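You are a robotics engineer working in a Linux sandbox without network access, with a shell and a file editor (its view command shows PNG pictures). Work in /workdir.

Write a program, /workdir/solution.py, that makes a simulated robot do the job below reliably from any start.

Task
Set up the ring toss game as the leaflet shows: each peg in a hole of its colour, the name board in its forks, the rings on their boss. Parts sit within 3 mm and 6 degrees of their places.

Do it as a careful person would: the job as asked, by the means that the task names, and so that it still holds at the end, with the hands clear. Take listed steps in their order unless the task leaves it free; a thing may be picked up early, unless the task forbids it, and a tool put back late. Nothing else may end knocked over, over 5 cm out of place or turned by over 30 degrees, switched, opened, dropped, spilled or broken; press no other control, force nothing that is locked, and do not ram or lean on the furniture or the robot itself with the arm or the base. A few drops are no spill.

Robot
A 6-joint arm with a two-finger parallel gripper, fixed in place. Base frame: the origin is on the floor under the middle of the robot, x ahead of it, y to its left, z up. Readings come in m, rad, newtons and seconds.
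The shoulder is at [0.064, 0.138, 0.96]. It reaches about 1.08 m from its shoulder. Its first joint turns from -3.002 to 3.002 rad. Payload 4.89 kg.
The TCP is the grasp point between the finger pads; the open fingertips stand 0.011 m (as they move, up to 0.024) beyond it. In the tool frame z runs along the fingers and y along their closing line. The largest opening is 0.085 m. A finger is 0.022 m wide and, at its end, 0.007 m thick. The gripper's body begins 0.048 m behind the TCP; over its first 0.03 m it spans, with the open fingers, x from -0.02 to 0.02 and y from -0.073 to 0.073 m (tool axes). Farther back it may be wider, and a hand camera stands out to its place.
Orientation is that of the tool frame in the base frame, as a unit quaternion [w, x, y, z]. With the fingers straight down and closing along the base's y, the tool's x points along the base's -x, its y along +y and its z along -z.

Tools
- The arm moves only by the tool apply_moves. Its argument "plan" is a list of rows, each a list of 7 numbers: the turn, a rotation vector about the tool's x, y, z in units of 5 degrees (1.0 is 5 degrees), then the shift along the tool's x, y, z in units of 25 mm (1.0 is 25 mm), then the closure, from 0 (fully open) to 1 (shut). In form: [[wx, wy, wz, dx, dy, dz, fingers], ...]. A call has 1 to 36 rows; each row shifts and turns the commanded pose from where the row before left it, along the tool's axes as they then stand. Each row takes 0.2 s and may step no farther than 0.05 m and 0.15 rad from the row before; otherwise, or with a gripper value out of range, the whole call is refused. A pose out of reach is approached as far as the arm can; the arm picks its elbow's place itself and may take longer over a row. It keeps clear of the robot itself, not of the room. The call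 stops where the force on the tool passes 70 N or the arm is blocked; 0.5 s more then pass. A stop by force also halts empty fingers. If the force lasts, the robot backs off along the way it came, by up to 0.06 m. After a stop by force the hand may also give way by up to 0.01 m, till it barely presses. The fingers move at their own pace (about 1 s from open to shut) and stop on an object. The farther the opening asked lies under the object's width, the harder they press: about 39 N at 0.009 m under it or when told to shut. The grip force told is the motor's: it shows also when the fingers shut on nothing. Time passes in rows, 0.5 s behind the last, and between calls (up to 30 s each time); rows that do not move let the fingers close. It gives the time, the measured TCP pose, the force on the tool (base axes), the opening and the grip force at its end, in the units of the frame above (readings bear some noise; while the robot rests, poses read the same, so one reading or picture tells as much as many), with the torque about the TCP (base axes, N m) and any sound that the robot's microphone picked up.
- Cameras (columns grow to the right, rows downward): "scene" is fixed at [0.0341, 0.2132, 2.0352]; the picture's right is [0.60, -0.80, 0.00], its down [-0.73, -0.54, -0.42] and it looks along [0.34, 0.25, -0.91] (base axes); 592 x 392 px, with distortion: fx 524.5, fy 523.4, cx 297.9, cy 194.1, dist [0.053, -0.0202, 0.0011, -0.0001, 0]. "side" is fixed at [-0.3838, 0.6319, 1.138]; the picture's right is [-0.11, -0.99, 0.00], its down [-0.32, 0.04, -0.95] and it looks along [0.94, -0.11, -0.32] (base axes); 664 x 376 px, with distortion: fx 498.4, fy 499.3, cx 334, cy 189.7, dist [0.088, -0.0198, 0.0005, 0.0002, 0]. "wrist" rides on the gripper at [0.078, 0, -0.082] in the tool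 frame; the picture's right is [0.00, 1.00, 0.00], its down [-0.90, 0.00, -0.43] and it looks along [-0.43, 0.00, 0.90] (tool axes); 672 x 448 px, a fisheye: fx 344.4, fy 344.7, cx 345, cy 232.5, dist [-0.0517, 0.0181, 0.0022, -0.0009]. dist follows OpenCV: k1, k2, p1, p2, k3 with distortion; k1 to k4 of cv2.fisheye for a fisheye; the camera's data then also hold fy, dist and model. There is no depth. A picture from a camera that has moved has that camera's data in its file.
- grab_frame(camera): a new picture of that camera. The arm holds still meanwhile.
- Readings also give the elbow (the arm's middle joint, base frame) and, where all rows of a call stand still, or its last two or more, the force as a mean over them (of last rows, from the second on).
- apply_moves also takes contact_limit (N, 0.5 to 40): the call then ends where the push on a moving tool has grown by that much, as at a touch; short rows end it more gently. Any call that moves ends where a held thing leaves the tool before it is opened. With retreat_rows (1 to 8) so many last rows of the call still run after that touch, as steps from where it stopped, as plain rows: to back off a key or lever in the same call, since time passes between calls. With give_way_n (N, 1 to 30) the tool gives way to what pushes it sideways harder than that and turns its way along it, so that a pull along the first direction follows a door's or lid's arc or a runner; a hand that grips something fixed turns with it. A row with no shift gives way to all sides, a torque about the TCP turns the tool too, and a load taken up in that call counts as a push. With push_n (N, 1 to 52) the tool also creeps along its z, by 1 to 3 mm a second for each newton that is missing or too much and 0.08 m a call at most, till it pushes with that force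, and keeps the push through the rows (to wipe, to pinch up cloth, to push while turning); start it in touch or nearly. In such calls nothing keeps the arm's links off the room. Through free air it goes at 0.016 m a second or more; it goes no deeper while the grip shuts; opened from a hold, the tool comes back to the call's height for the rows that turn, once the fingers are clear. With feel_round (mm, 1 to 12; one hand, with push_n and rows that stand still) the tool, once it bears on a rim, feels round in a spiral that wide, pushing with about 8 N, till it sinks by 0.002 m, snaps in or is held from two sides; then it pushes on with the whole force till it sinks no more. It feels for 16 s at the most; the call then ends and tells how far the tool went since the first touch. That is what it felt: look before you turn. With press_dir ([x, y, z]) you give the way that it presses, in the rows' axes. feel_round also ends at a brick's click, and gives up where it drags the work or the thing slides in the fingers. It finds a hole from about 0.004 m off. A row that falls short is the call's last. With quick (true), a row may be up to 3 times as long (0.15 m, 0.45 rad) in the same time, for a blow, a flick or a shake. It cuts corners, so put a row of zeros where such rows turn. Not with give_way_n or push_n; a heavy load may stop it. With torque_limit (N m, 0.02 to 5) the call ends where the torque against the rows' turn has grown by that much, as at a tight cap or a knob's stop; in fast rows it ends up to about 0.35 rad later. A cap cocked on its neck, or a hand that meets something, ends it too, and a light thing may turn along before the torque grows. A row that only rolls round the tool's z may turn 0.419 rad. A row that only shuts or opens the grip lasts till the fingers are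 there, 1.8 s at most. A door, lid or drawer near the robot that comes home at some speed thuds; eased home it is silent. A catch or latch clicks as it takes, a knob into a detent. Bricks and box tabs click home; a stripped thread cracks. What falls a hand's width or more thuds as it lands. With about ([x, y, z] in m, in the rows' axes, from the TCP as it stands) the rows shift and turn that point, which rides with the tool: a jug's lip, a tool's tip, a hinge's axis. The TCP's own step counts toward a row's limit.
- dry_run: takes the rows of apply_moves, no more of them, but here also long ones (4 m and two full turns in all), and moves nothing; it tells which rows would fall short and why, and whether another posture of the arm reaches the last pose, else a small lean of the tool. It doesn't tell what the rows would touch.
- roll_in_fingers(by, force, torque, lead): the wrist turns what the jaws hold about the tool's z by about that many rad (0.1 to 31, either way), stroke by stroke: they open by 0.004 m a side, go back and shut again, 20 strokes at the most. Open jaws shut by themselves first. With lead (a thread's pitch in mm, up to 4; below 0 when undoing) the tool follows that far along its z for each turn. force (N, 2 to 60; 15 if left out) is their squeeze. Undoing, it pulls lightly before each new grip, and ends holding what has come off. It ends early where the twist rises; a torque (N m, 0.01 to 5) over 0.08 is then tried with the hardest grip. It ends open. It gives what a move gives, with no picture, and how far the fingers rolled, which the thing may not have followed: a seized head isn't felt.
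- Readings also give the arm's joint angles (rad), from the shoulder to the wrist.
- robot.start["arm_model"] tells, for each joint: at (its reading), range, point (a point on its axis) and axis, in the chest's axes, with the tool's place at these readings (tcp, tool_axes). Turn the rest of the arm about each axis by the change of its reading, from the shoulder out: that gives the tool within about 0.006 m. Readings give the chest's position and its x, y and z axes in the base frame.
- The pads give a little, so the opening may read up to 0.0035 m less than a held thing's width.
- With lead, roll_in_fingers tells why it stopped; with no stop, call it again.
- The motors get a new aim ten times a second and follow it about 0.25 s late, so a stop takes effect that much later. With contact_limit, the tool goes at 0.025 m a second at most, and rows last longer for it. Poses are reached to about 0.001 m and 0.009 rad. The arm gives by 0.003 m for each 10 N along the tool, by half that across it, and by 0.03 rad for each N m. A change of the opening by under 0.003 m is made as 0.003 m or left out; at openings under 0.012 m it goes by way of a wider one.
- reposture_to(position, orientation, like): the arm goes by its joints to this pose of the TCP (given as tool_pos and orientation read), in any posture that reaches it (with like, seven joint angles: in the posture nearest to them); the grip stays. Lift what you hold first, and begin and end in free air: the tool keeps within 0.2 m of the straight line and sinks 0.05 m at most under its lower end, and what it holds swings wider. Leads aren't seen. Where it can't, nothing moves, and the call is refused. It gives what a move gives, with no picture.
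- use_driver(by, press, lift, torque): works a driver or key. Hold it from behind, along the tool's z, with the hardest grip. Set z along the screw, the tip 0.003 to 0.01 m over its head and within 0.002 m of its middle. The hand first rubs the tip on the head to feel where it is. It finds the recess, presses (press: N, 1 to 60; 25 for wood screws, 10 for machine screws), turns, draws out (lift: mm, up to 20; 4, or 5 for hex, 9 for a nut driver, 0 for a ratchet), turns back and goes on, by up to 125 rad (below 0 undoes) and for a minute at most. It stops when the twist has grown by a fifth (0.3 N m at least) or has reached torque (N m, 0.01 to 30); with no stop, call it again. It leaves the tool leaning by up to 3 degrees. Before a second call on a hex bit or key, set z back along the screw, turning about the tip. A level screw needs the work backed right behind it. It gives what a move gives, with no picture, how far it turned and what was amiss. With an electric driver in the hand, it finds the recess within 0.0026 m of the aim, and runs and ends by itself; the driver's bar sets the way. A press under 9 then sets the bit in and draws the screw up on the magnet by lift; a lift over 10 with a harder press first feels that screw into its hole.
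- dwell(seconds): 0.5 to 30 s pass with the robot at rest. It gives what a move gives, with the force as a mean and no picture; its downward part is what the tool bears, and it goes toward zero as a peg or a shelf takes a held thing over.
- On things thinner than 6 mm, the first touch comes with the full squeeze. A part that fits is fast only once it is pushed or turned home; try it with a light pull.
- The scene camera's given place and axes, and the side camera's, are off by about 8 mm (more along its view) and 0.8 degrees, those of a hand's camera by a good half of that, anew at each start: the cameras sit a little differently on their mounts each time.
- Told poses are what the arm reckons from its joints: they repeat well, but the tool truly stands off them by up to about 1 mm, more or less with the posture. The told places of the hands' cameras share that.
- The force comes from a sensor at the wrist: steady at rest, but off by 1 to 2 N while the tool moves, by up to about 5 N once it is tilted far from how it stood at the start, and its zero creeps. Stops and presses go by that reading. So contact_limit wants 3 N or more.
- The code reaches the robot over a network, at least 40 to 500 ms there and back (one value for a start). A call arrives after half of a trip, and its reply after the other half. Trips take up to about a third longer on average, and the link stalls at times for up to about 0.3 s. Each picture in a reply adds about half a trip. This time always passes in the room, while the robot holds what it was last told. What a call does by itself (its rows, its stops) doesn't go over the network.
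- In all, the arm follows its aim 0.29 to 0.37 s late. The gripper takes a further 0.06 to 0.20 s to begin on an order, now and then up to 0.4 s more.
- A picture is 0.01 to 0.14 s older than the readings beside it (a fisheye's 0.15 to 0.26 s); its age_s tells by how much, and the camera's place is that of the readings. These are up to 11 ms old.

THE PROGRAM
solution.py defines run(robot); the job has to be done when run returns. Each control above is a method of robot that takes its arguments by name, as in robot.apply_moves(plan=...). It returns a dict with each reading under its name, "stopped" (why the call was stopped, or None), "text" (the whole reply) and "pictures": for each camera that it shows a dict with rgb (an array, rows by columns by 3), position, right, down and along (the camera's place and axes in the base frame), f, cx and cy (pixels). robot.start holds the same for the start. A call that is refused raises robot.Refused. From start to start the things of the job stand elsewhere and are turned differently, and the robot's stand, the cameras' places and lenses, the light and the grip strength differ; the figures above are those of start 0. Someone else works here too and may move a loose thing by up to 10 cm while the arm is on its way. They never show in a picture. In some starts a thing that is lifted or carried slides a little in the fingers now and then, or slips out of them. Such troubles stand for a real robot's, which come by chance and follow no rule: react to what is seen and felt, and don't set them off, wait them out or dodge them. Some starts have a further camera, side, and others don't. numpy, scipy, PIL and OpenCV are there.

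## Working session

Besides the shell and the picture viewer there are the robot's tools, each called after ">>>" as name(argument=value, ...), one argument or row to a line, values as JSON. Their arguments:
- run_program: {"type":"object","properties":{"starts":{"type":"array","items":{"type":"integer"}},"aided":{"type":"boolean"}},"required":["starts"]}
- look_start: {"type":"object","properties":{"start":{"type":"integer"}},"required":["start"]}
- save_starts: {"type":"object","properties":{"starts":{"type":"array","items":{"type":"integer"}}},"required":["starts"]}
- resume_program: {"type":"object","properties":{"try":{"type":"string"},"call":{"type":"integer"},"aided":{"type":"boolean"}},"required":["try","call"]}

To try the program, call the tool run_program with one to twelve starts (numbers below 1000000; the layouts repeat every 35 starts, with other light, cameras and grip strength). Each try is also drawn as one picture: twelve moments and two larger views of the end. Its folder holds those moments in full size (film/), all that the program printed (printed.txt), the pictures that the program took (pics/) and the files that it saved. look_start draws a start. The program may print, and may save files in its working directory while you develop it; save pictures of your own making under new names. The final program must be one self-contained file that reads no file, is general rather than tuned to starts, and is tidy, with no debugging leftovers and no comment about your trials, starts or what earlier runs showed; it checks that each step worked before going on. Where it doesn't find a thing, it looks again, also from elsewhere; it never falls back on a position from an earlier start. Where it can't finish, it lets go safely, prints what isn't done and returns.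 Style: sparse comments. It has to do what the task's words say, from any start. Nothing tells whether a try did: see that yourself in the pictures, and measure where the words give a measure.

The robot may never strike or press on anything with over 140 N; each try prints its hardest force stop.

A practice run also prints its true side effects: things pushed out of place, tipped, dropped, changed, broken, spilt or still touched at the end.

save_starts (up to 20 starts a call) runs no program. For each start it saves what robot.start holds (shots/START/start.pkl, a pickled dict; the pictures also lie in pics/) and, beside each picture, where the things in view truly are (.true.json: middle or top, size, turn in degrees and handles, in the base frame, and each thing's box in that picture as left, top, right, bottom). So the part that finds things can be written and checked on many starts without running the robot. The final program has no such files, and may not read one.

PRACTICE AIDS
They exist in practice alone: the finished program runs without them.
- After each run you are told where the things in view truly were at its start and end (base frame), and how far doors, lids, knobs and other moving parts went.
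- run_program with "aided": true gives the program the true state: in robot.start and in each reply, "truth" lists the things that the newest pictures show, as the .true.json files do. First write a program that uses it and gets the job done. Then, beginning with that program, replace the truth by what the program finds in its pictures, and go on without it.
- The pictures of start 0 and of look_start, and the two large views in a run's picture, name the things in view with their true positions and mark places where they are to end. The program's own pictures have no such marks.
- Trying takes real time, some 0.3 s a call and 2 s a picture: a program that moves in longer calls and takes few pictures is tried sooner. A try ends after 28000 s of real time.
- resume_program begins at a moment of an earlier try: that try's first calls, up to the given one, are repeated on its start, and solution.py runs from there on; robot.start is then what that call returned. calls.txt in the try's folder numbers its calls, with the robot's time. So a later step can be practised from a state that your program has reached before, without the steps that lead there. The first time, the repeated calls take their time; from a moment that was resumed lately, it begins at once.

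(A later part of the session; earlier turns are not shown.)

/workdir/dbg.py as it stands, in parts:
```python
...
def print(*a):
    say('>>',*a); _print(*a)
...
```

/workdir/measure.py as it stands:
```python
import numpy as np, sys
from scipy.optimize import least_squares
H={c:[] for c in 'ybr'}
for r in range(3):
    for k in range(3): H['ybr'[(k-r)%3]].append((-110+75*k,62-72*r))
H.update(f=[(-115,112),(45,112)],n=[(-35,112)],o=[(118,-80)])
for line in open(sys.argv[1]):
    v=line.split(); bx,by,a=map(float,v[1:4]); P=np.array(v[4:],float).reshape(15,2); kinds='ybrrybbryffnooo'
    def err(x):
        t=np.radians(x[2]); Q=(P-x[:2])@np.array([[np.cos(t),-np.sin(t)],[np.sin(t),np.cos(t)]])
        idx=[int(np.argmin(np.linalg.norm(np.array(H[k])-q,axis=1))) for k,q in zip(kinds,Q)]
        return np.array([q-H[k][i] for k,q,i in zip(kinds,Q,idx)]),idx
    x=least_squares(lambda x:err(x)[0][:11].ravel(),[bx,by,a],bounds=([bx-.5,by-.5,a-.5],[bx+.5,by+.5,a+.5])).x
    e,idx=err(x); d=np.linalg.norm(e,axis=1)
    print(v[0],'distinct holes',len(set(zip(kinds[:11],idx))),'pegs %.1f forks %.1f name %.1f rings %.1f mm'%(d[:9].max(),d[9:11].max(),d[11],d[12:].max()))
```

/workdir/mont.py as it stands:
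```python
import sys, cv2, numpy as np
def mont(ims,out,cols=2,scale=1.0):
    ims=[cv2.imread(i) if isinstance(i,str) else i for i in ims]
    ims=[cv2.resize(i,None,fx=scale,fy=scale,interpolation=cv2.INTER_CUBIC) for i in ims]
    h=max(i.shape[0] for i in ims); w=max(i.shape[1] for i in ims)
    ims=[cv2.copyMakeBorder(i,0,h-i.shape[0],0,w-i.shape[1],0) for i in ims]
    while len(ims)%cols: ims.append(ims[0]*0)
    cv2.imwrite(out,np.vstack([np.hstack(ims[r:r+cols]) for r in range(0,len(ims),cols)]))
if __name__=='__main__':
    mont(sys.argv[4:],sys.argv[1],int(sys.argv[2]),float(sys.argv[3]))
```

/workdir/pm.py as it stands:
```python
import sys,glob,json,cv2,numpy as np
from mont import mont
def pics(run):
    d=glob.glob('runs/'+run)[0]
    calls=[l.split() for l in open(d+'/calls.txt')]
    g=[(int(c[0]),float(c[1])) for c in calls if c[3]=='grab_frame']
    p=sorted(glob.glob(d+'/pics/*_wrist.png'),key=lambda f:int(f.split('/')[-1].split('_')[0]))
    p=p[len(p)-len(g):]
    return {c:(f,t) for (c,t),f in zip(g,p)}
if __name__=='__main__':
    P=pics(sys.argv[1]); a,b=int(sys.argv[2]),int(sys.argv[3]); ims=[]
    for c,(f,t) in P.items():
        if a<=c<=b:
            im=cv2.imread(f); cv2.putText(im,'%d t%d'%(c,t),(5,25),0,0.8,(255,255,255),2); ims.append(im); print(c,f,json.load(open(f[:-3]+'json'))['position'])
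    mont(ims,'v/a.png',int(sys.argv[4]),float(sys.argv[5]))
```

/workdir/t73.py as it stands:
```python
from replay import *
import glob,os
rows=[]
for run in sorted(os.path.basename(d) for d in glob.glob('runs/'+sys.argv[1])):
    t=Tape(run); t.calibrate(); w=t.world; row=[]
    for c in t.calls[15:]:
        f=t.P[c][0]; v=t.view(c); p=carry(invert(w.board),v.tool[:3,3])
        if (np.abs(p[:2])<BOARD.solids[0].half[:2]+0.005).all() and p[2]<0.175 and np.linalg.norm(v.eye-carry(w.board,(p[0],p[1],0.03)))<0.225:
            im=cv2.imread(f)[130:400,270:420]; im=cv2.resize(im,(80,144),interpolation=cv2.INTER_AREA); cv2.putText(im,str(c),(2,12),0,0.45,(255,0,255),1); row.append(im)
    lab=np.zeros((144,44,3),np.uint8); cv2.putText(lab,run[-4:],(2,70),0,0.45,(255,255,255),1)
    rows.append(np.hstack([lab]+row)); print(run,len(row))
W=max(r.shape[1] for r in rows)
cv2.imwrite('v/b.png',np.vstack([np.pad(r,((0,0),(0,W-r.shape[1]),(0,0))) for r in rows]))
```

View /workdir/runs/045_start1070/film.png

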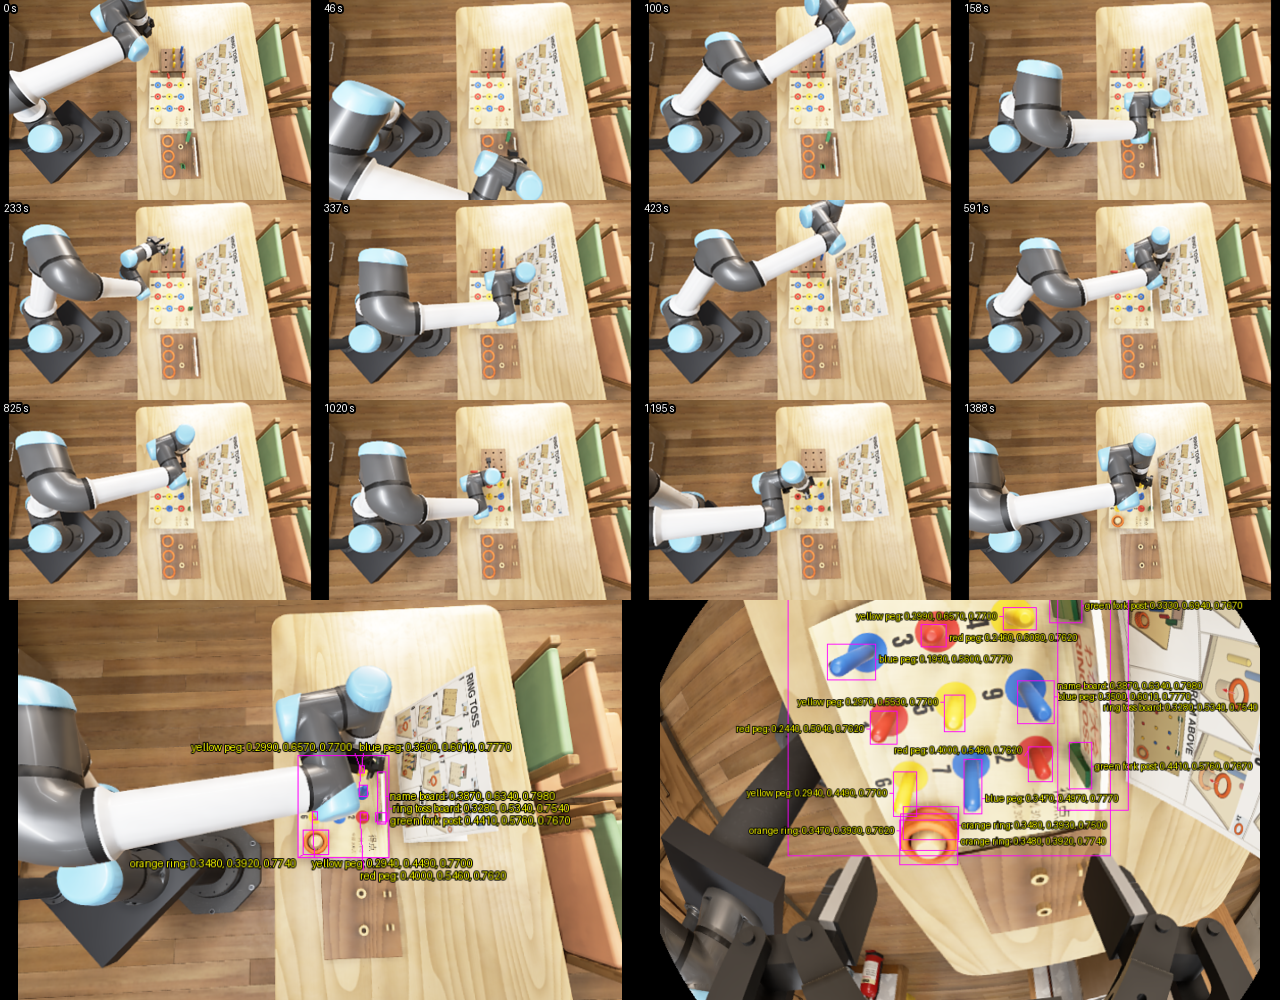

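```bash
cd /workdir && export OMP_NUM_THREADS=1 && cat > end45.txt <<'E'
1069 393 600 -48 359 516 259 628 466 612 308 571 363 620 412 564 416 667 313 676 366 723 506 640 400 760 453 700 412 458 411 459 412 458
1070 328 534 -48 294 449 347 497 244 504 400 546 297 553 193 560 350 601 246 608 299 657 333 694 441 576 387 634 348 393 347 393 348 392
1071 329 620 -44 300 534 193 638 243 689 246 585 296 637 350 585 347 689 400 637 293 741 438 669 324 781 381 725 357 481 357 481 357 481
1072 429 635 -46 397 550 449 600 346 604 346 708 398 654 449 704 293 658 501 649 397 758 430 795 541 680 486 737 453 495 453 495 453 495
1073 310 590 -48 279 610 330 553 382 602 225 561 276 506 176 617 332 657 229 666 282 713 316 750 423 632 370 691 330 450 329 449 330 449
1074 362 567 -47 328 482 382 531 435 580 280 642 331 586 227 593 384 635 278 538 333 690 475 610 367 728 421 669 383 426 383 426 383 425
1076 327 536 -42 302 448 191 548 246 499 238 602 294 552 342 605 349 501 398 556 286 656 434 589 316 696 376 642 362 398 362 398 361 398
1077 431 565 -44 399 582 448 634 345 634 349 531 394 686 295 582 453 530 502 582 402 478 426 725 541 614 483 670 460 426 460 426 460 426
1078 328 622 -41 304 534 351 589 399 642 238 687 295 638 191 633 342 692 247 584 286 741 315 782 436 677 375 730 363 484 365 484 364 484
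1079 502 562 -43 475 475 366 578 415 630 574 580 464 683 525 528 518 631 420 527 470 579 495 723 612 613 553 668 534 424 534 424 534 424
1100 256 540 -44 224 558 277 504 170 609 327 557 227 454 119 558 274 608 173 506 220 661 251 700 366 589 309 644 285 401 283 402 284 400
1103 367 566 -44 340 479 383 635 285 531 438 584 334 583 230 583 389 531 280 634 329 687 476 616 360 726 419 670 397 426 397 427 397 426
E
python measure.py end45.txt; python t73.py '045_*'; python -c "
import cv2; print(cv2.imread('v/b.png').shape)"
```

```text
1069 distinct holes 11 pegs 0.9 forks 1.1 name 0.8 rings 0.8 mm
1070 distinct holes 11 pegs 0.6 forks 0.3 name 1.0 rings 1.2 mm
1071 distinct holes 11 pegs 0.7 forks 0.8 name 0.4 rings 0.7 mm
1072 distinct holes 11 pegs 0.7 forks 0.9 name 1.2 rings 0.5 mm
1073 distinct holes 11 pegs 1.1 forks 0.5 name 0.4 rings 1.2 mm
1074 distinct holes 11 pegs 0.7 forks 0.3 name 0.2 rings 1.3 mm
1076 distinct holes 11 pegs 1.1 forks 1.0 name 0.9 rings 1.0 mm
1077 distinct holes 11 pegs 0.9 forks 0.5 name 0.4 rings 0.6 mm
1078 distinct holes 11 pegs 0.7 forks 0.6 name 0.5 rings 1.2 mm
1079 distinct holes 11 pegs 1.1 forks 0.5 name 0.2 rings 1.0 mm
1100 distinct holes 11 pegs 1.0 forks 0.5 name 0.7 rings 2.1 mm
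1103 distinct holes 11 pegs 0.9 forks 0.5 name 1.6 rings 0.8 mm
045_start1069 18
045_start1070 26
045_start1071 39
045_start1072 20
045_start1073 20
045_start1074 18
045_start1076 20
045_start1077 28
045_start1078 18
045_start1079 20
045_start1100 20
045_start1103 19
(1728, 3164, 3)
```

```bash
cd /workdir && python -c "
import cv2; im=cv2.imread('v/b.png'); cv2.imwrite('v/c.png',im[:,:2300])"
```

```text
(no output)
```

View /workdir/v/c.png

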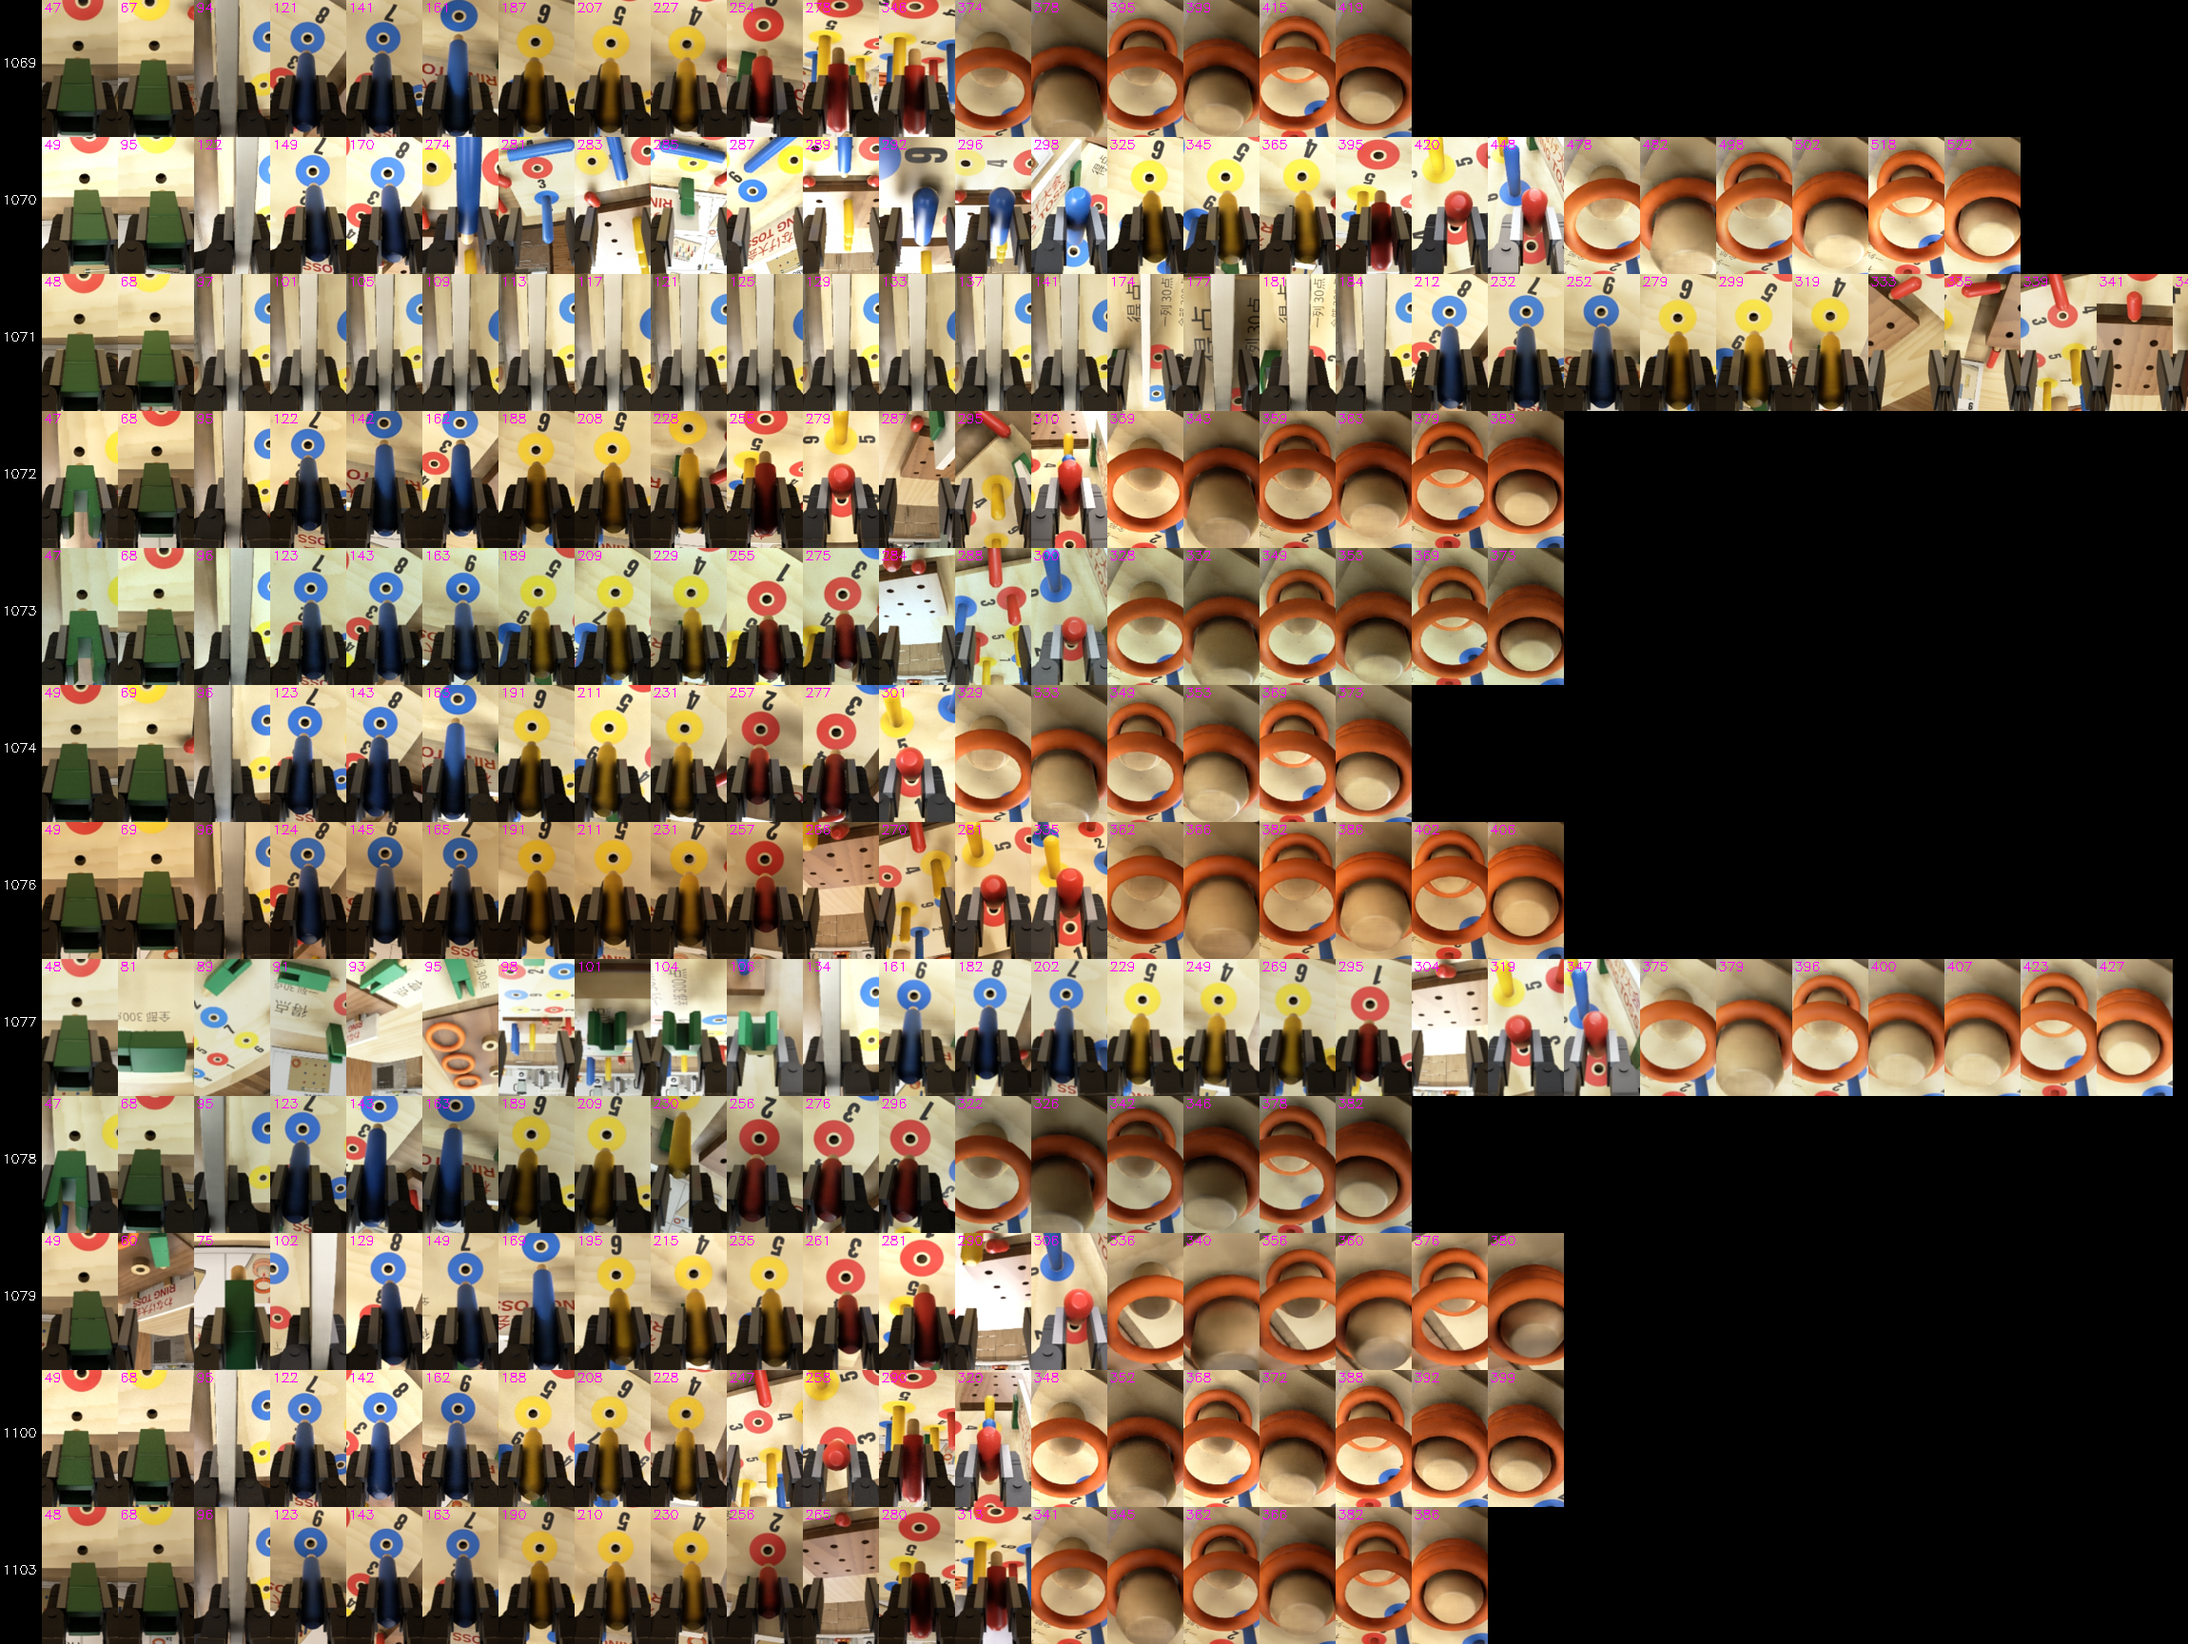

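```bash
cd /workdir && python pm.py 045_start1071 85 190 6 0.5 | awk '{print $1,$3,$4,$5}' | tr '\n' ';'; sed -n 88,150p runs/045_start1071/calls.txt | tr '\n' ';'
```

```text
85 [0.5867, 0.5411, 0.9552];88 [0.6866, 0.4086, 0.9445];91 [0.6866, 0.4085, 0.8509];95 [0.6868, 0.4085, 0.8858];97 [0.4364, 0.6692, 0.9565];101 [0.4362, 0.6701, 0.9074];105 [0.4354, 0.6704, 0.9565];109 [0.4356, 0.6706, 0.9077];113 [0.4354, 0.6695, 0.9557];117 [0.4373, 0.6684, 0.9157];121 [0.4358, 0.6707, 0.9565];125 [0.4348, 0.6716, 0.9073];129 [0.4351, 0.6704, 0.9562];133 [0.4368, 0.6714, 0.9074];137 [0.4349, 0.67, 0.956];141 [0.4343, 0.6688, 0.9323];152 [0.4811, 0.6645, 1.0432];154 [0.3783, 0.5112, 0.9686];156 [0.2791, 0.6638, 1.0439];158 [0.3803, 0.8387, 1.0441];161 [0.5711, 0.5391, 1.0225];163 [0.347, 0.5386, 1.0221];165 [0.2552, 0.7207, 0.94];167 [0.4588, 0.7326, 1.0229];169 [0.5375, 0.5574, 0.9708];171 [0.4597, 0.692, 0.9712];174 [0.5151, 0.5495, 0.9442];177 [0.5153, 0.5494, 0.866];181 [0.5151, 0.5493, 0.9409];184 [0.4361, 0.6688, 0.9583];88 260.6 s grab_frame;89 262.4 s apply_moves;90 268.6 s apply_moves;91 269.0 s grab_frame;92 270.8 s apply_moves;93 273.1 s apply_moves;94 274.7 s apply_moves;95 275.0 s grab_frame;96 279.8 s apply_moves;97 280.1 s grab_frame;98 282.0 s apply_moves;99 285.9 s apply_moves;100 287.3 s apply_moves;101 287.6 s grab_frame;102 290.1 s apply_moves;103 291.8 s apply_moves;104 293.4 s apply_moves;105 293.7 s grab_frame;106 295.7 s apply_moves;107 299.5 s apply_moves;108 300.8 s apply_moves;109 301.2 s grab_frame;110 303.8 s apply_moves;111 305.4 s apply_moves;112 307.0 s apply_moves;113 307.3 s grab_frame;114 309.3 s apply_moves;115 312.7 s apply_moves;116 314.1 s apply_moves;117 314.4 s grab_frame;118 316.9 s apply_moves;119 318.6 s apply_moves;120 320.2 s apply_moves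;121 320.6 s grab_frame;122 322.5 s apply_moves;123 326.4 s apply_moves;124 327.8 s apply_moves;125 328.2 s grab_frame;126 330.7 s apply_moves;127 332.4 s apply_moves;128 334.0 s apply_moves;129 334.4 s grab_frame;130 336.3 s apply_moves;131 340.1 s apply_moves;132 341.5 s apply_moves;133 341.9 s grab_frame;134 344.4 s apply_moves;135 346.0 s apply_moves;136 347.6 s apply_moves;137 348.0 s grab_frame;138 350.0 s apply_moves;139 352.6 s apply_moves;140 353.9 s apply_moves;141 354.3 s grab_frame;142 356.2 s apply_moves;143 358.8 s apply_moves;144 360.4 s apply_moves;145 365.1 s apply_moves;146 366.5 s apply_moves;147 368.0 s apply_moves;148 370.4 s apply_moves;149 372.8 s apply_moves;150 374.6 s apply_moves;
```

View /workdir/v/a.png

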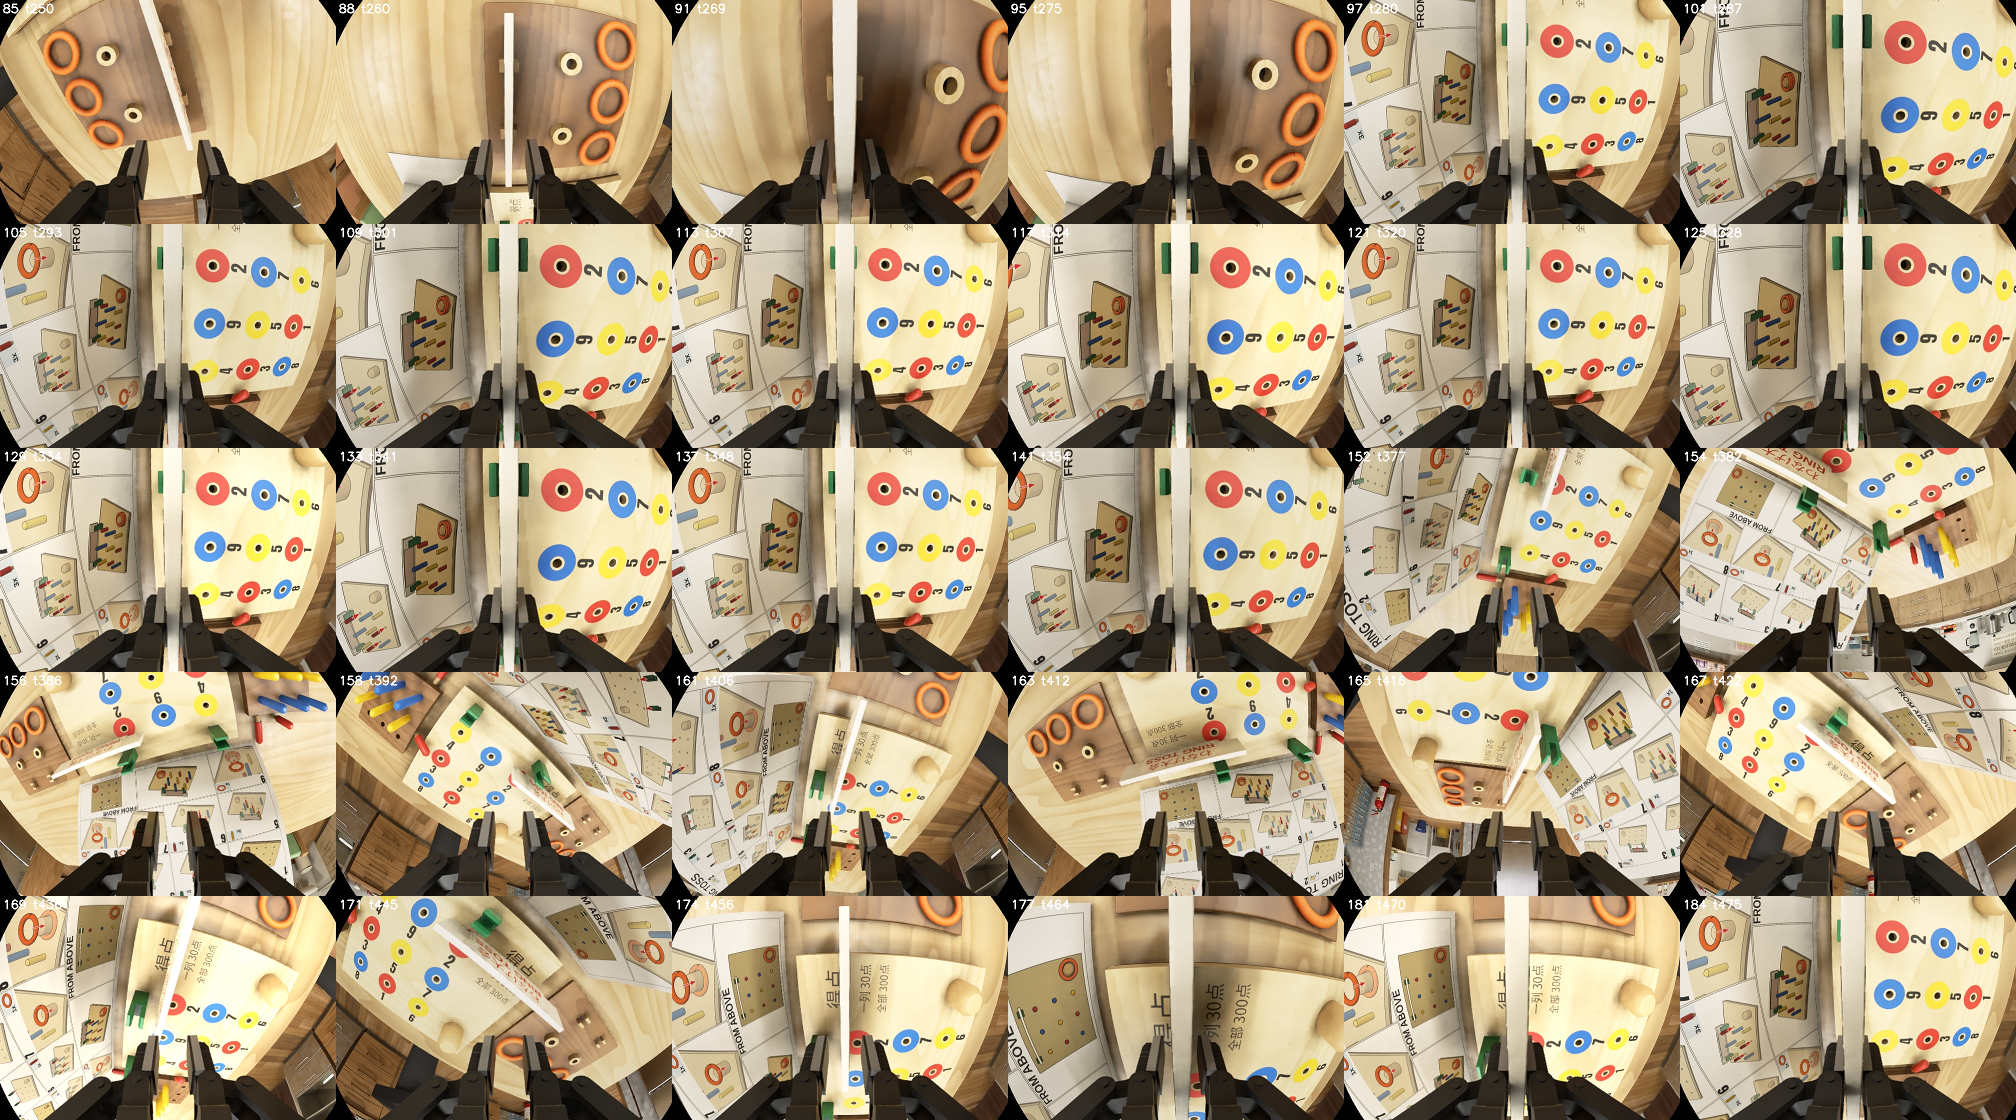

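```bash
cd /workdir && python pm.py 045_start1070 180 300 7 0.42 | awk '{print $1,$3,$4,$5}' | tr '\n' ';'; cat src/d_plan.py
```

```text
181 [0.1485, 0.7492, 0.9523];184 [0.1486, 0.7491, 0.8877];188 [0.1485, 0.7494, 0.9226];192 [0.4864, 0.5612, 0.9384];194 [0.2828, 0.5491, 1.0218];196 [0.0805, 0.5606, 0.9391];198 [0.1709, 0.7433, 1.0221];201 [0.4045, 0.784, 0.919];205 [0.3142, 0.693, 0.9189];208 [0.1457, 0.6848, 0.885];211 [0.2357, 0.8289, 0.9181];215 [0.3877, 0.7113, 0.9434];225 [0.3923, 0.7388, 0.9185];229 [0.2359, 0.7391, 0.9188];232 [0.1451, 0.8816, 0.8849];235 [0.3143, 0.8744, 0.9184];239 [0.3637, 0.7356, 0.9432];248 [0.3924, 0.7383, 0.9181];252 [0.2358, 0.7386, 0.9188];255 [0.1443, 0.8813, 0.8849];258 [0.3141, 0.8738, 0.9182];262 [0.348, 0.7514, 0.9431];268 [0.3475, 0.7505, 0.8335];272 [0.3473, 0.7501, 0.8679];274 [0.314, 0.5893, 0.9122];281 [0.3978, 0.6914, 0.9144];283 [0.3264, 0.5461, 0.9423];285 [0.1997, 0.481, 0.885];287 [0.1902, 0.6236, 0.9419];289 [0.369, 0.5288, 0.8958];292 [0.3683, 0.5301, 0.8054];296 [0.3684, 0.5298, 0.8702];298 [0.2977, 0.6176, 0.967];# ---------------------------------------------------------------- planning

class Grasp:
    """A tool pose in the part's frame, the width that it grips, and how much is to be said against it."""

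    def __init__(self, pose, width, cost):
        self.pose, self.width, self.cost = pose, width, cost


def side_grasp(height, slant, width, depth=np.inf):
    """Across the part's y, leaning from its axis by slant, the fingers reaching at most depth past the axis."""
    R = turn(x=np.pi) @ turn(y=slant)
    outward = np.sign(slant) * np.array([np.cos(slant), 0, np.sin(slant)])
    corner = 11 * MM * abs(outward[0]) + (finger_reach(width) - PAD_MIDDLE) * outward[2]
    return shift(z=height) @ R @ shift(*-(outward * max(0, corner - depth) + (0, 0, PAD_MIDDLE)))


def ring_grasps():
    for slant, (depth, cost) in itertools.product((0, -0.26, 0.26, -0.5, 0.5), ((9 * MM, 0), (4.8 * MM, 0.3))):
        reach = finger_reach(0.068) - (depth - 5 * MM * abs(np.sin(slant))) / np.cos(slant)
        pose = shift(z=6 * MM) @ turn(x=np.pi) @ turn(y=slant) @ shift(6 * MM * np.sign(slant), 0, -reach)
        yield Grasp(pose, 0.069, cost + abs(slant))


def sign_grasps():
    """By its faces or, where it lies on one, across its top and bottom edges."""
    for roll, slant, (x, z, cost) in itertools.product((0, np.pi), (0, -0.26, 0.26, -0.5, 0.5),
                                                       ((0, 33, 0), (-35, 40, 0.5), (35, 40, 0.5))):
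        yield Grasp(shift(x * MM) @ turn(z=roll) @ side_grasp(z * MM, slant, 8 * MM), 8 * MM, cost)
    for roll, x, depth in itertools.product((0, np.pi), (0, -20, 20, -40, 40), (9, 6.5, 4.5, 3.5, 2.5)):
        pose = shift(x * MM, (depth - 4) * MM, 30 * MM) @ turn(x=-np.pi / 2) @ turn(z=roll)
        yield Grasp(pose @ shift(z=-finger_reach(0.06)), 0.06, abs(x) / 80 + 10 / depth)


def post_grasps(shape):
    """Across a peg or fork at many slants, or from end to end."""
    faces = [(0, 22 * MM), (np.pi / 2, 20 * MM)] if shape is FORK else [(0, 16 * MM)]
    length, girth = shape.length, shape.girth
    depths = [(np.inf, 0), (girth + 4 * MM, 0.2), (girth - 1.5 * MM, 0.4), (girth - 4 * MM, 1)]
    depths += [(-2 * MM, 2)] * (shape is FORK)
    for (roll, width), degrees in itertools.product(faces, range(-150, 151, 15)):
        heights = [(length - 22 * MM, 0), (length - 14 * MM, 0.1)]
        heights += [(length / 2, 0.2), (24 * MM, 1), (length - 7 * MM, 1)] * (abs(degrees) >= 45)
        for (height, a), (depth, b) in itertools.product(heights, depths if abs(degrees) > 15 else depths[:1]):
            yield Grasp(turn(z=roll) @ side_grasp(height, np.radians(degrees), width, depth), width, a + b)
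    if length < 0.08:
        across = frame((0, 0, length / 2), np.array([[0, 0, 1], [1, 0, 0], [0, 1, 0]]))
        for (roll, _), side, aside, depth in itertools.product(faces, (0, np.pi), (0, -4, 4), (1.5, 5.5)):
            back = finger_reach(length) - girth + depth * MM
            pose = turn(z=roll) @ across @ turn(z=side) @ shift(aside * MM, 0, -back)
            yield Grasp(pose, length, 1 + 0.05 * abs(aside) + 0.1 * depth)


@functools.cache
def grasps(shape):
    return list(ring_grasps() if shape is RING else sign_grasps() if shape is SIGN else post_grasps(shape))


def rolls(shape):
    """The turns about its own axis that leave a part looking the same."""
    count = {FORK: 2, SIGN: 1}.get(shape, 24)
    return [turn(z=2 * np.pi * i / count) for i in range(count)]


class Choices:
    """Poses that a part may be counted as having, or may be brought to, each with a cost."""

    def __init__(self, shape, entries):
        entries = [(T @ R, cost, kind) for T, cost, kind in entries for R in rolls(shape)]
        self.shape = shape
        self.poses = np.array([T for T, _, _ in entries]).reshape(-1, 4, 4)
        self.costs = np.array([cost for _, cost, _ in entries])
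        self.kinds = [kind for _, _, kind in entries]


class Stance:
    def __init__(self, cost, tool, opening, part, kind):
        self.cost, self.tool, self.opening, self.part, self.kind = cost, tool, opening, part, kind


class Planner:
    def __init__(self, model, world):
        self.model, self.world = model, world
        self.failed = []

    def crowding(self, tool, width, solids, own, margin=0.7 * MM):
        """How tight it is for the hand to come down to this pose and shut, and the best opening for that."""
        shut = gaps(carry(tool, hand_skin(round(width, 3))), solids)
        if shut.min() < margin:
            return None
        q = self.model.solve(tool)
        if q is None or self.model.solve(lift(tool, 0.09)) is None:
            return None
        if gaps(self.model.spheres(q), solids, 0.1).min() < 0.07:
            return None
        options, way = [], -tool[:3, 2] if sideways(tool) else UP
        for opening in {round(min(width + spare * MM, 0.085), 3) for spare in (16, 10, 6)}:
            skin = carry(tool, hand_skin(opening))
            room = np.min([gaps(skin + h * MM * way, solids + own, 8 * MM) for h in (0, 10, 25, 50, 90)], 0)
            room[:len(shut)] = np.minimum(room[:len(shut)], shut)
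            if room.min() > margin:
                options.append((0.7 * ((1 - room / (8 * MM)) ** 2).sum(), opening))
        return min(options, default=None)

    def stance(self, choices, grasp, solids, limit=np.inf, margin=0.7 * MM):
        """The best tool pose for this grasp among the choices, if it costs less than the limit."""
        tools = choices.poses @ grasp.pose
        bounds = choices.costs + np.arccos(np.clip(-tools[:, 2, 2], -1, 1)) ** 2
        homeward = unit(self.model.points[0, :2] - tools[:, :2, 3])
        bounds += 0.15 * (1 - (tools[:, :2, 0] * homeward).sum(1)) * tools[:, 2, 2] ** 4
        bounds += 9 * ((tools[:, 2, 2] > -0.2) & ~sideways(tools))
        for apart in (np.abs(tools - T) for T in self.failed):
            bounds += (apart[:, :3, 3].max(1) < 0.01) & (apart[:, :3, :3].max((1, 2)) < 0.2)
        best, limit = None, min(limit, 9)
        for i in np.argsort(bounds):
            if bounds[i] > limit - 0.03:
                break
            found = self.crowding(tools[i], grasp.width, solids, choices.shape.at(choices.poses[i]), margin)
            if found and bounds[i] + found[0] < limit:
                limit = bounds[i] + found[0]
                best = Stance(limit, tools[i], found[1], choices.poses[i], choices.kinds[i])
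        return best

    def homes(self, part):
        """The part's vacant places and, for a new grip, the rack's free holes."""
        shape, world = part.shape, self.world
        entries = [(T, 0, "place") for T in world.due(shape) if set(world.blockers(shape, T)) <= {part}]
        if shape is SIGN:
            entries += [(lift(T, 19 * MM), 2, "slots") for T, _, _ in entries]
        if shape.length and RACK in world.located:
            for T in (world.fixtures[RACK] @ hole for hole in RACK_HOLES):
                if set(world.blockers(shape, T, 0.02)) <= {part} and distance(T, part.pose) > 0.01:
                    entries += [(T @ turn(z=i * np.pi / 4), 1.2, "rack") for i in range(4 if shape is FORK else 1)]
        return Choices(shape, entries)

    def rests(self, part):
        """Open spots where the part can be laid down and taken up again the right way."""
        shape, world, entries = part.shape, self.world, []
        solids, ways = world.solids(part), [np.eye(4)]
        regrasp = side_grasp(shape.length - 14 * MM, np.pi / 3, 2 * shape.girth, shape.girth - 1.5 * MM)
        if shape is SIGN:
            ways.append(shift(0, -0.03, shape.girth) @ turn(x=-np.pi / 2))
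        elif shape.length:
            ways = [turn(z=a) @ shift(-shape.length / 2, 0, shape.girth) @ turn(y=np.pi / 2)
                    for a in np.arange(8) * np.pi / 4]
        for base in (b for b in (BOARD, TRAY, RACK) if b in world.fixtures):
            half = base.solids[0].half
            for x, y in itertools.product(*[np.linspace(0.055 - h, h - 0.055, int(h / 0.045) + 1) for h in half[:2]]):
                spot = world.fixtures[base] @ shift(x, y, 2 * half[2])
                standing = [s for s in solids if s.centre[2, 3] > spot[2, 3] or s.colour == shape.colour]
                if gaps(carry(spot, [(0, 0, 5 * MM)]), standing, 0.1).min(initial=1) < 0.05:
                    continue
                for T in (spot @ way for way in ways):
                    cost = 2 * distance(spot, part.pose)
                    if shape.length:
                        cost += (self.crowding(T @ regrasp, 2 * shape.girth, solids, []) or [3])[0]
                    if gaps(carry(T, shape.skin), standing).min(initial=1) > 4 * MM:
                        entries += [(T @ turn(z=a), cost, "rest") for a in (0, np.pi / 2)[:1 + (shape is FORK)]]
        return Choices(shape, entries)

    def pick(self, part):
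        """The best grasp from which the part can go to its place, or else somewhere handier."""
        solids, start = self.world.solids(part), Choices(part.shape, [(part.pose, 0, "pick")])
        for targets in (self.homes, self.rests):
            targets, best, limit = targets(part), None, np.inf

            def least(grasp):
                return [(c.costs + np.arccos(np.clip(-(c.poses @ grasp.pose)[:, 2, 2], -1, 1)) ** 2).min(initial=9)
                        for c in (start, targets)]

            for grasp in sorted(grasps(part.shape), key=lambda g: g.cost + sum(least(g))):
                take = self.stance(start, grasp, solids, limit - grasp.cost - least(grasp)[1])
                put = take and self.stance(targets, grasp, solids, limit - grasp.cost - take.cost)
                if put:
                    best, limit = (grasp, take), grasp.cost + take.cost + put.cost
            if best:
                return best
        return None

    def drag(self, part):
        """Where the shut fingertips can press on a lying part, and the shift that takes it farthest into the open."""
        solids, shape = self.world.solids(part), part.shape
        skin, options = carry(part.pose, shape.skin), []
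        standing = [s for s in solids if s.corners()[:, 2].max() > skin[:, 2].min() + 3 * MM]
        tight = np.minimum(gaps(skin, standing), 2 * MM) - 0.7 * MM

        def ground(point):
            return min(solid.entry(point, -UP[None])[0] for solid in solids)

        points = carry(part.pose, aspect(shape, part.pose, part.middle + UP).core)[:5]
        for angle in np.arange(16) * np.pi / 8:
            way = (part.pose[:3, 0 if shape is SIGN else 2] * (1, 1, 0) + 1e-6) @ turn(z=angle)[:3, :3]
            for length in np.arange(4, 125, 4) * MM:
                move = length * unit(way)
                room = gaps(skin + move, standing, 0.04)
                if (room < tight).any() or abs(ground(points[0] + move) - ground(points[0])) > 12 * MM:
                    break
                if length > 0.01:
                    options.append((((1 - room / 0.04) ** 2).sum() + length, move))
        tools = []
        for (slant, aside), point, yaw in itertools.product(((0, 0), (0, 8), (0, -8), (0.4, 11), (-0.4, -11)),
                                                            points, np.arange(8) * np.pi / 4):
            top = skin[np.linalg.norm((skin - point)[:, :2], axis=1) < 9 * MM, 2].max()
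            tool = hand_down((*point[:2], top), yaw + heading(self.world.board)) @ turn(y=slant)
            tools.append(tool @ shift(aside * MM, 0, -finger_reach(0)))
        tools = list(itertools.islice((T for T in tools if self.crowding(T, 0, solids, [], 1.5 * MM)), 12))
        for (_, move), tool in itertools.product(sorted(options, key=lambda option: option[0])[:80], tools):
            if all(self.crowding(shift(*move * t) @ tool, 0, solids, [], 1.5 * MM) for t in (1, 0.8, 0.6, 0.4, 0.2)):
                return tool, move
        raise Trouble(f"there is no room to grip a {shape.name}")

    def put(self, part, grasp):
        solids = self.world.solids(part)
        for targets, margin in itertools.product((self.homes, self.rests), (0.7 * MM, -2 * MM)):
            if found := self.stance(targets(part), grasp, solids, margin=margin):
                return found
        raise Trouble(f"nowhere to put a {part.shape.name}")

    def free(self, tool, skin, solids, floor):
        points = carry(tool, skin)
        return points[:, 2].min() > floor and gaps(points, solids, 0.025).min() > 0.02

    def arch(self, path, skin, floor):
        """The path raised into the lowest arch that clears everything, or None."""
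        solids, heights = self.world.solids(), []
        for T in path:
            z = max(T[2, 3], floor + MM - (carry(T, skin)[:, 2].min() - T[2, 3]))
            while not self.free(at_height(T, z), skin, solids, floor):
                z += 0.01
            heights.append(z)
        heights = np.r_[heights[0], maximum_filter1d(heights, 5)[1:-1], heights[-1]]
        for i, j in itertools.combinations(range(len(path)), 2):
            heights[i:j + 1] = np.maximum(heights[i:j + 1], np.linspace(heights[i], heights[j], j + 1 - i))
        path = [at_height(T, z) for T, z in zip(path, heights)]
        return path if all(self.model.solve(T, slack=0.15) is not None for T in path[1:]) else None

    def viewpoints(self, spot, count, here, reach=0.2):
        """Tool poses from which the wrist camera sees the spot from well different sides."""
        solids, skin, options = self.world.solids(), hand_skin(0.085), []
        screens = [s for s in solids if s.gap(spot[None])[0] > 2 * MM]
        probes = spot + 0.015 * np.array([(0, 0, 0), (1, 0, 0), (-1, 0, 0), (0, 1, 0), (0, -1, 0)])
        for azimuth, slant in itertools.product(np.arange(12) * np.pi / 6, (0.15, 0.45, 0.7, 0.9)):
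            ray = np.array([np.sin(slant) * np.cos(azimuth), np.sin(slant) * np.sin(azimuth), np.cos(slant)])
            for extra in np.arange(0, 0.2, 0.02):
                eye = spot + (reach + extra) * ray
                tool = hand_down(eye, azimuth) @ turn(y=0.245 - slant) @ shift(*-LENS)
                if self.free(tool, skin, solids, self.world.table + HEADROOM + 5 * MM):
                    q = self.model.solve(tool)
                    if q is not None and gaps(self.model.spheres(q), solids, 0.1).min() > 0.08:
                        hidden = np.min([s.entry(probes, unit(eye - probes)) for s in screens], 0) < reach
                        options.append((tool, ray, 1.5 * hidden.mean() + 4 * extra + 0.5 * abs(slant - 0.4)))
                    break
        chosen = []
        while options and len(chosen) < count:
            def cost(option):
                apart = min([np.arccos(min(1, option[1] @ other[1])) for other in chosen], default=0)
                return option[2] - 2.5 * min(apart, 0.75) + 0.05 * np.linalg.norm(rotvec(invert(here) @ option[0]))

            chosen.append(options.pop(int(np.argmin([cost(option) for option in options]))))
        chosen.sort(key=lambda option: self.model.solve(option[0])[5])
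        return [tool for tool, _, _ in chosen]
```

View /workdir/v/a.png

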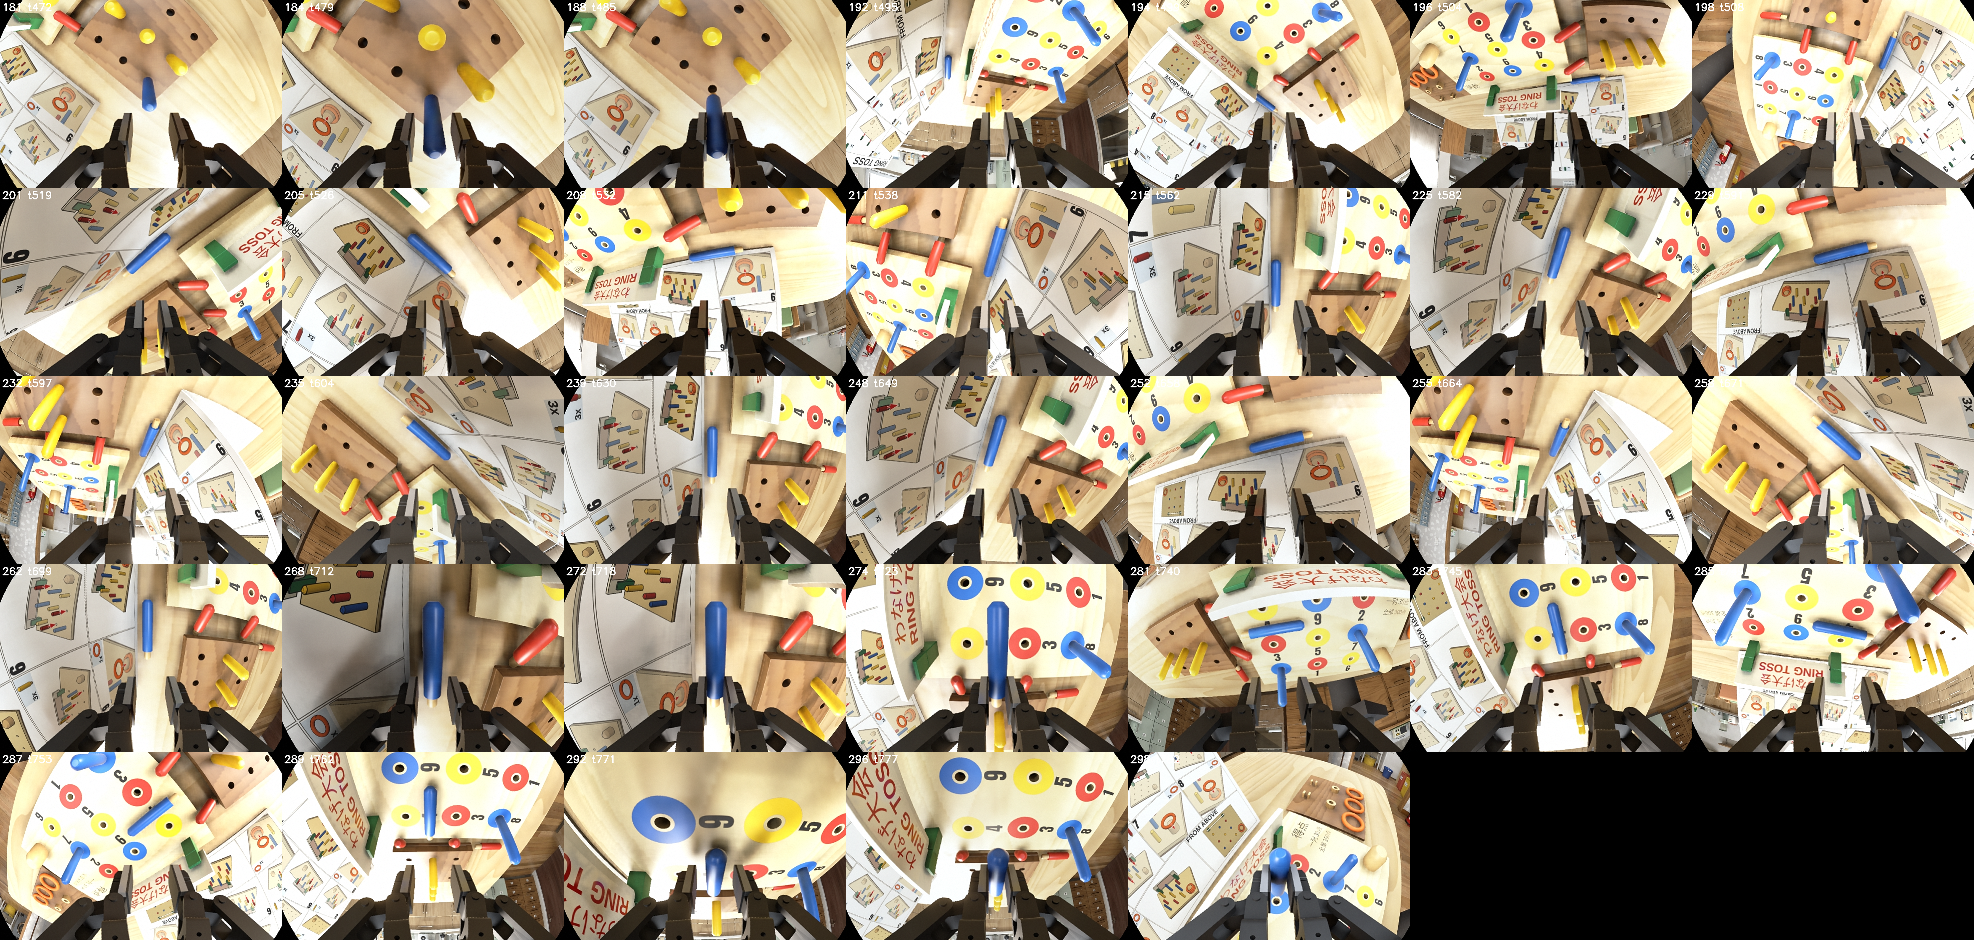

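```bash
cd /workdir && cp solution.py good_045.py && cmp solution.py runs/045_start1069/solution.py
```

```text
(no output)
```

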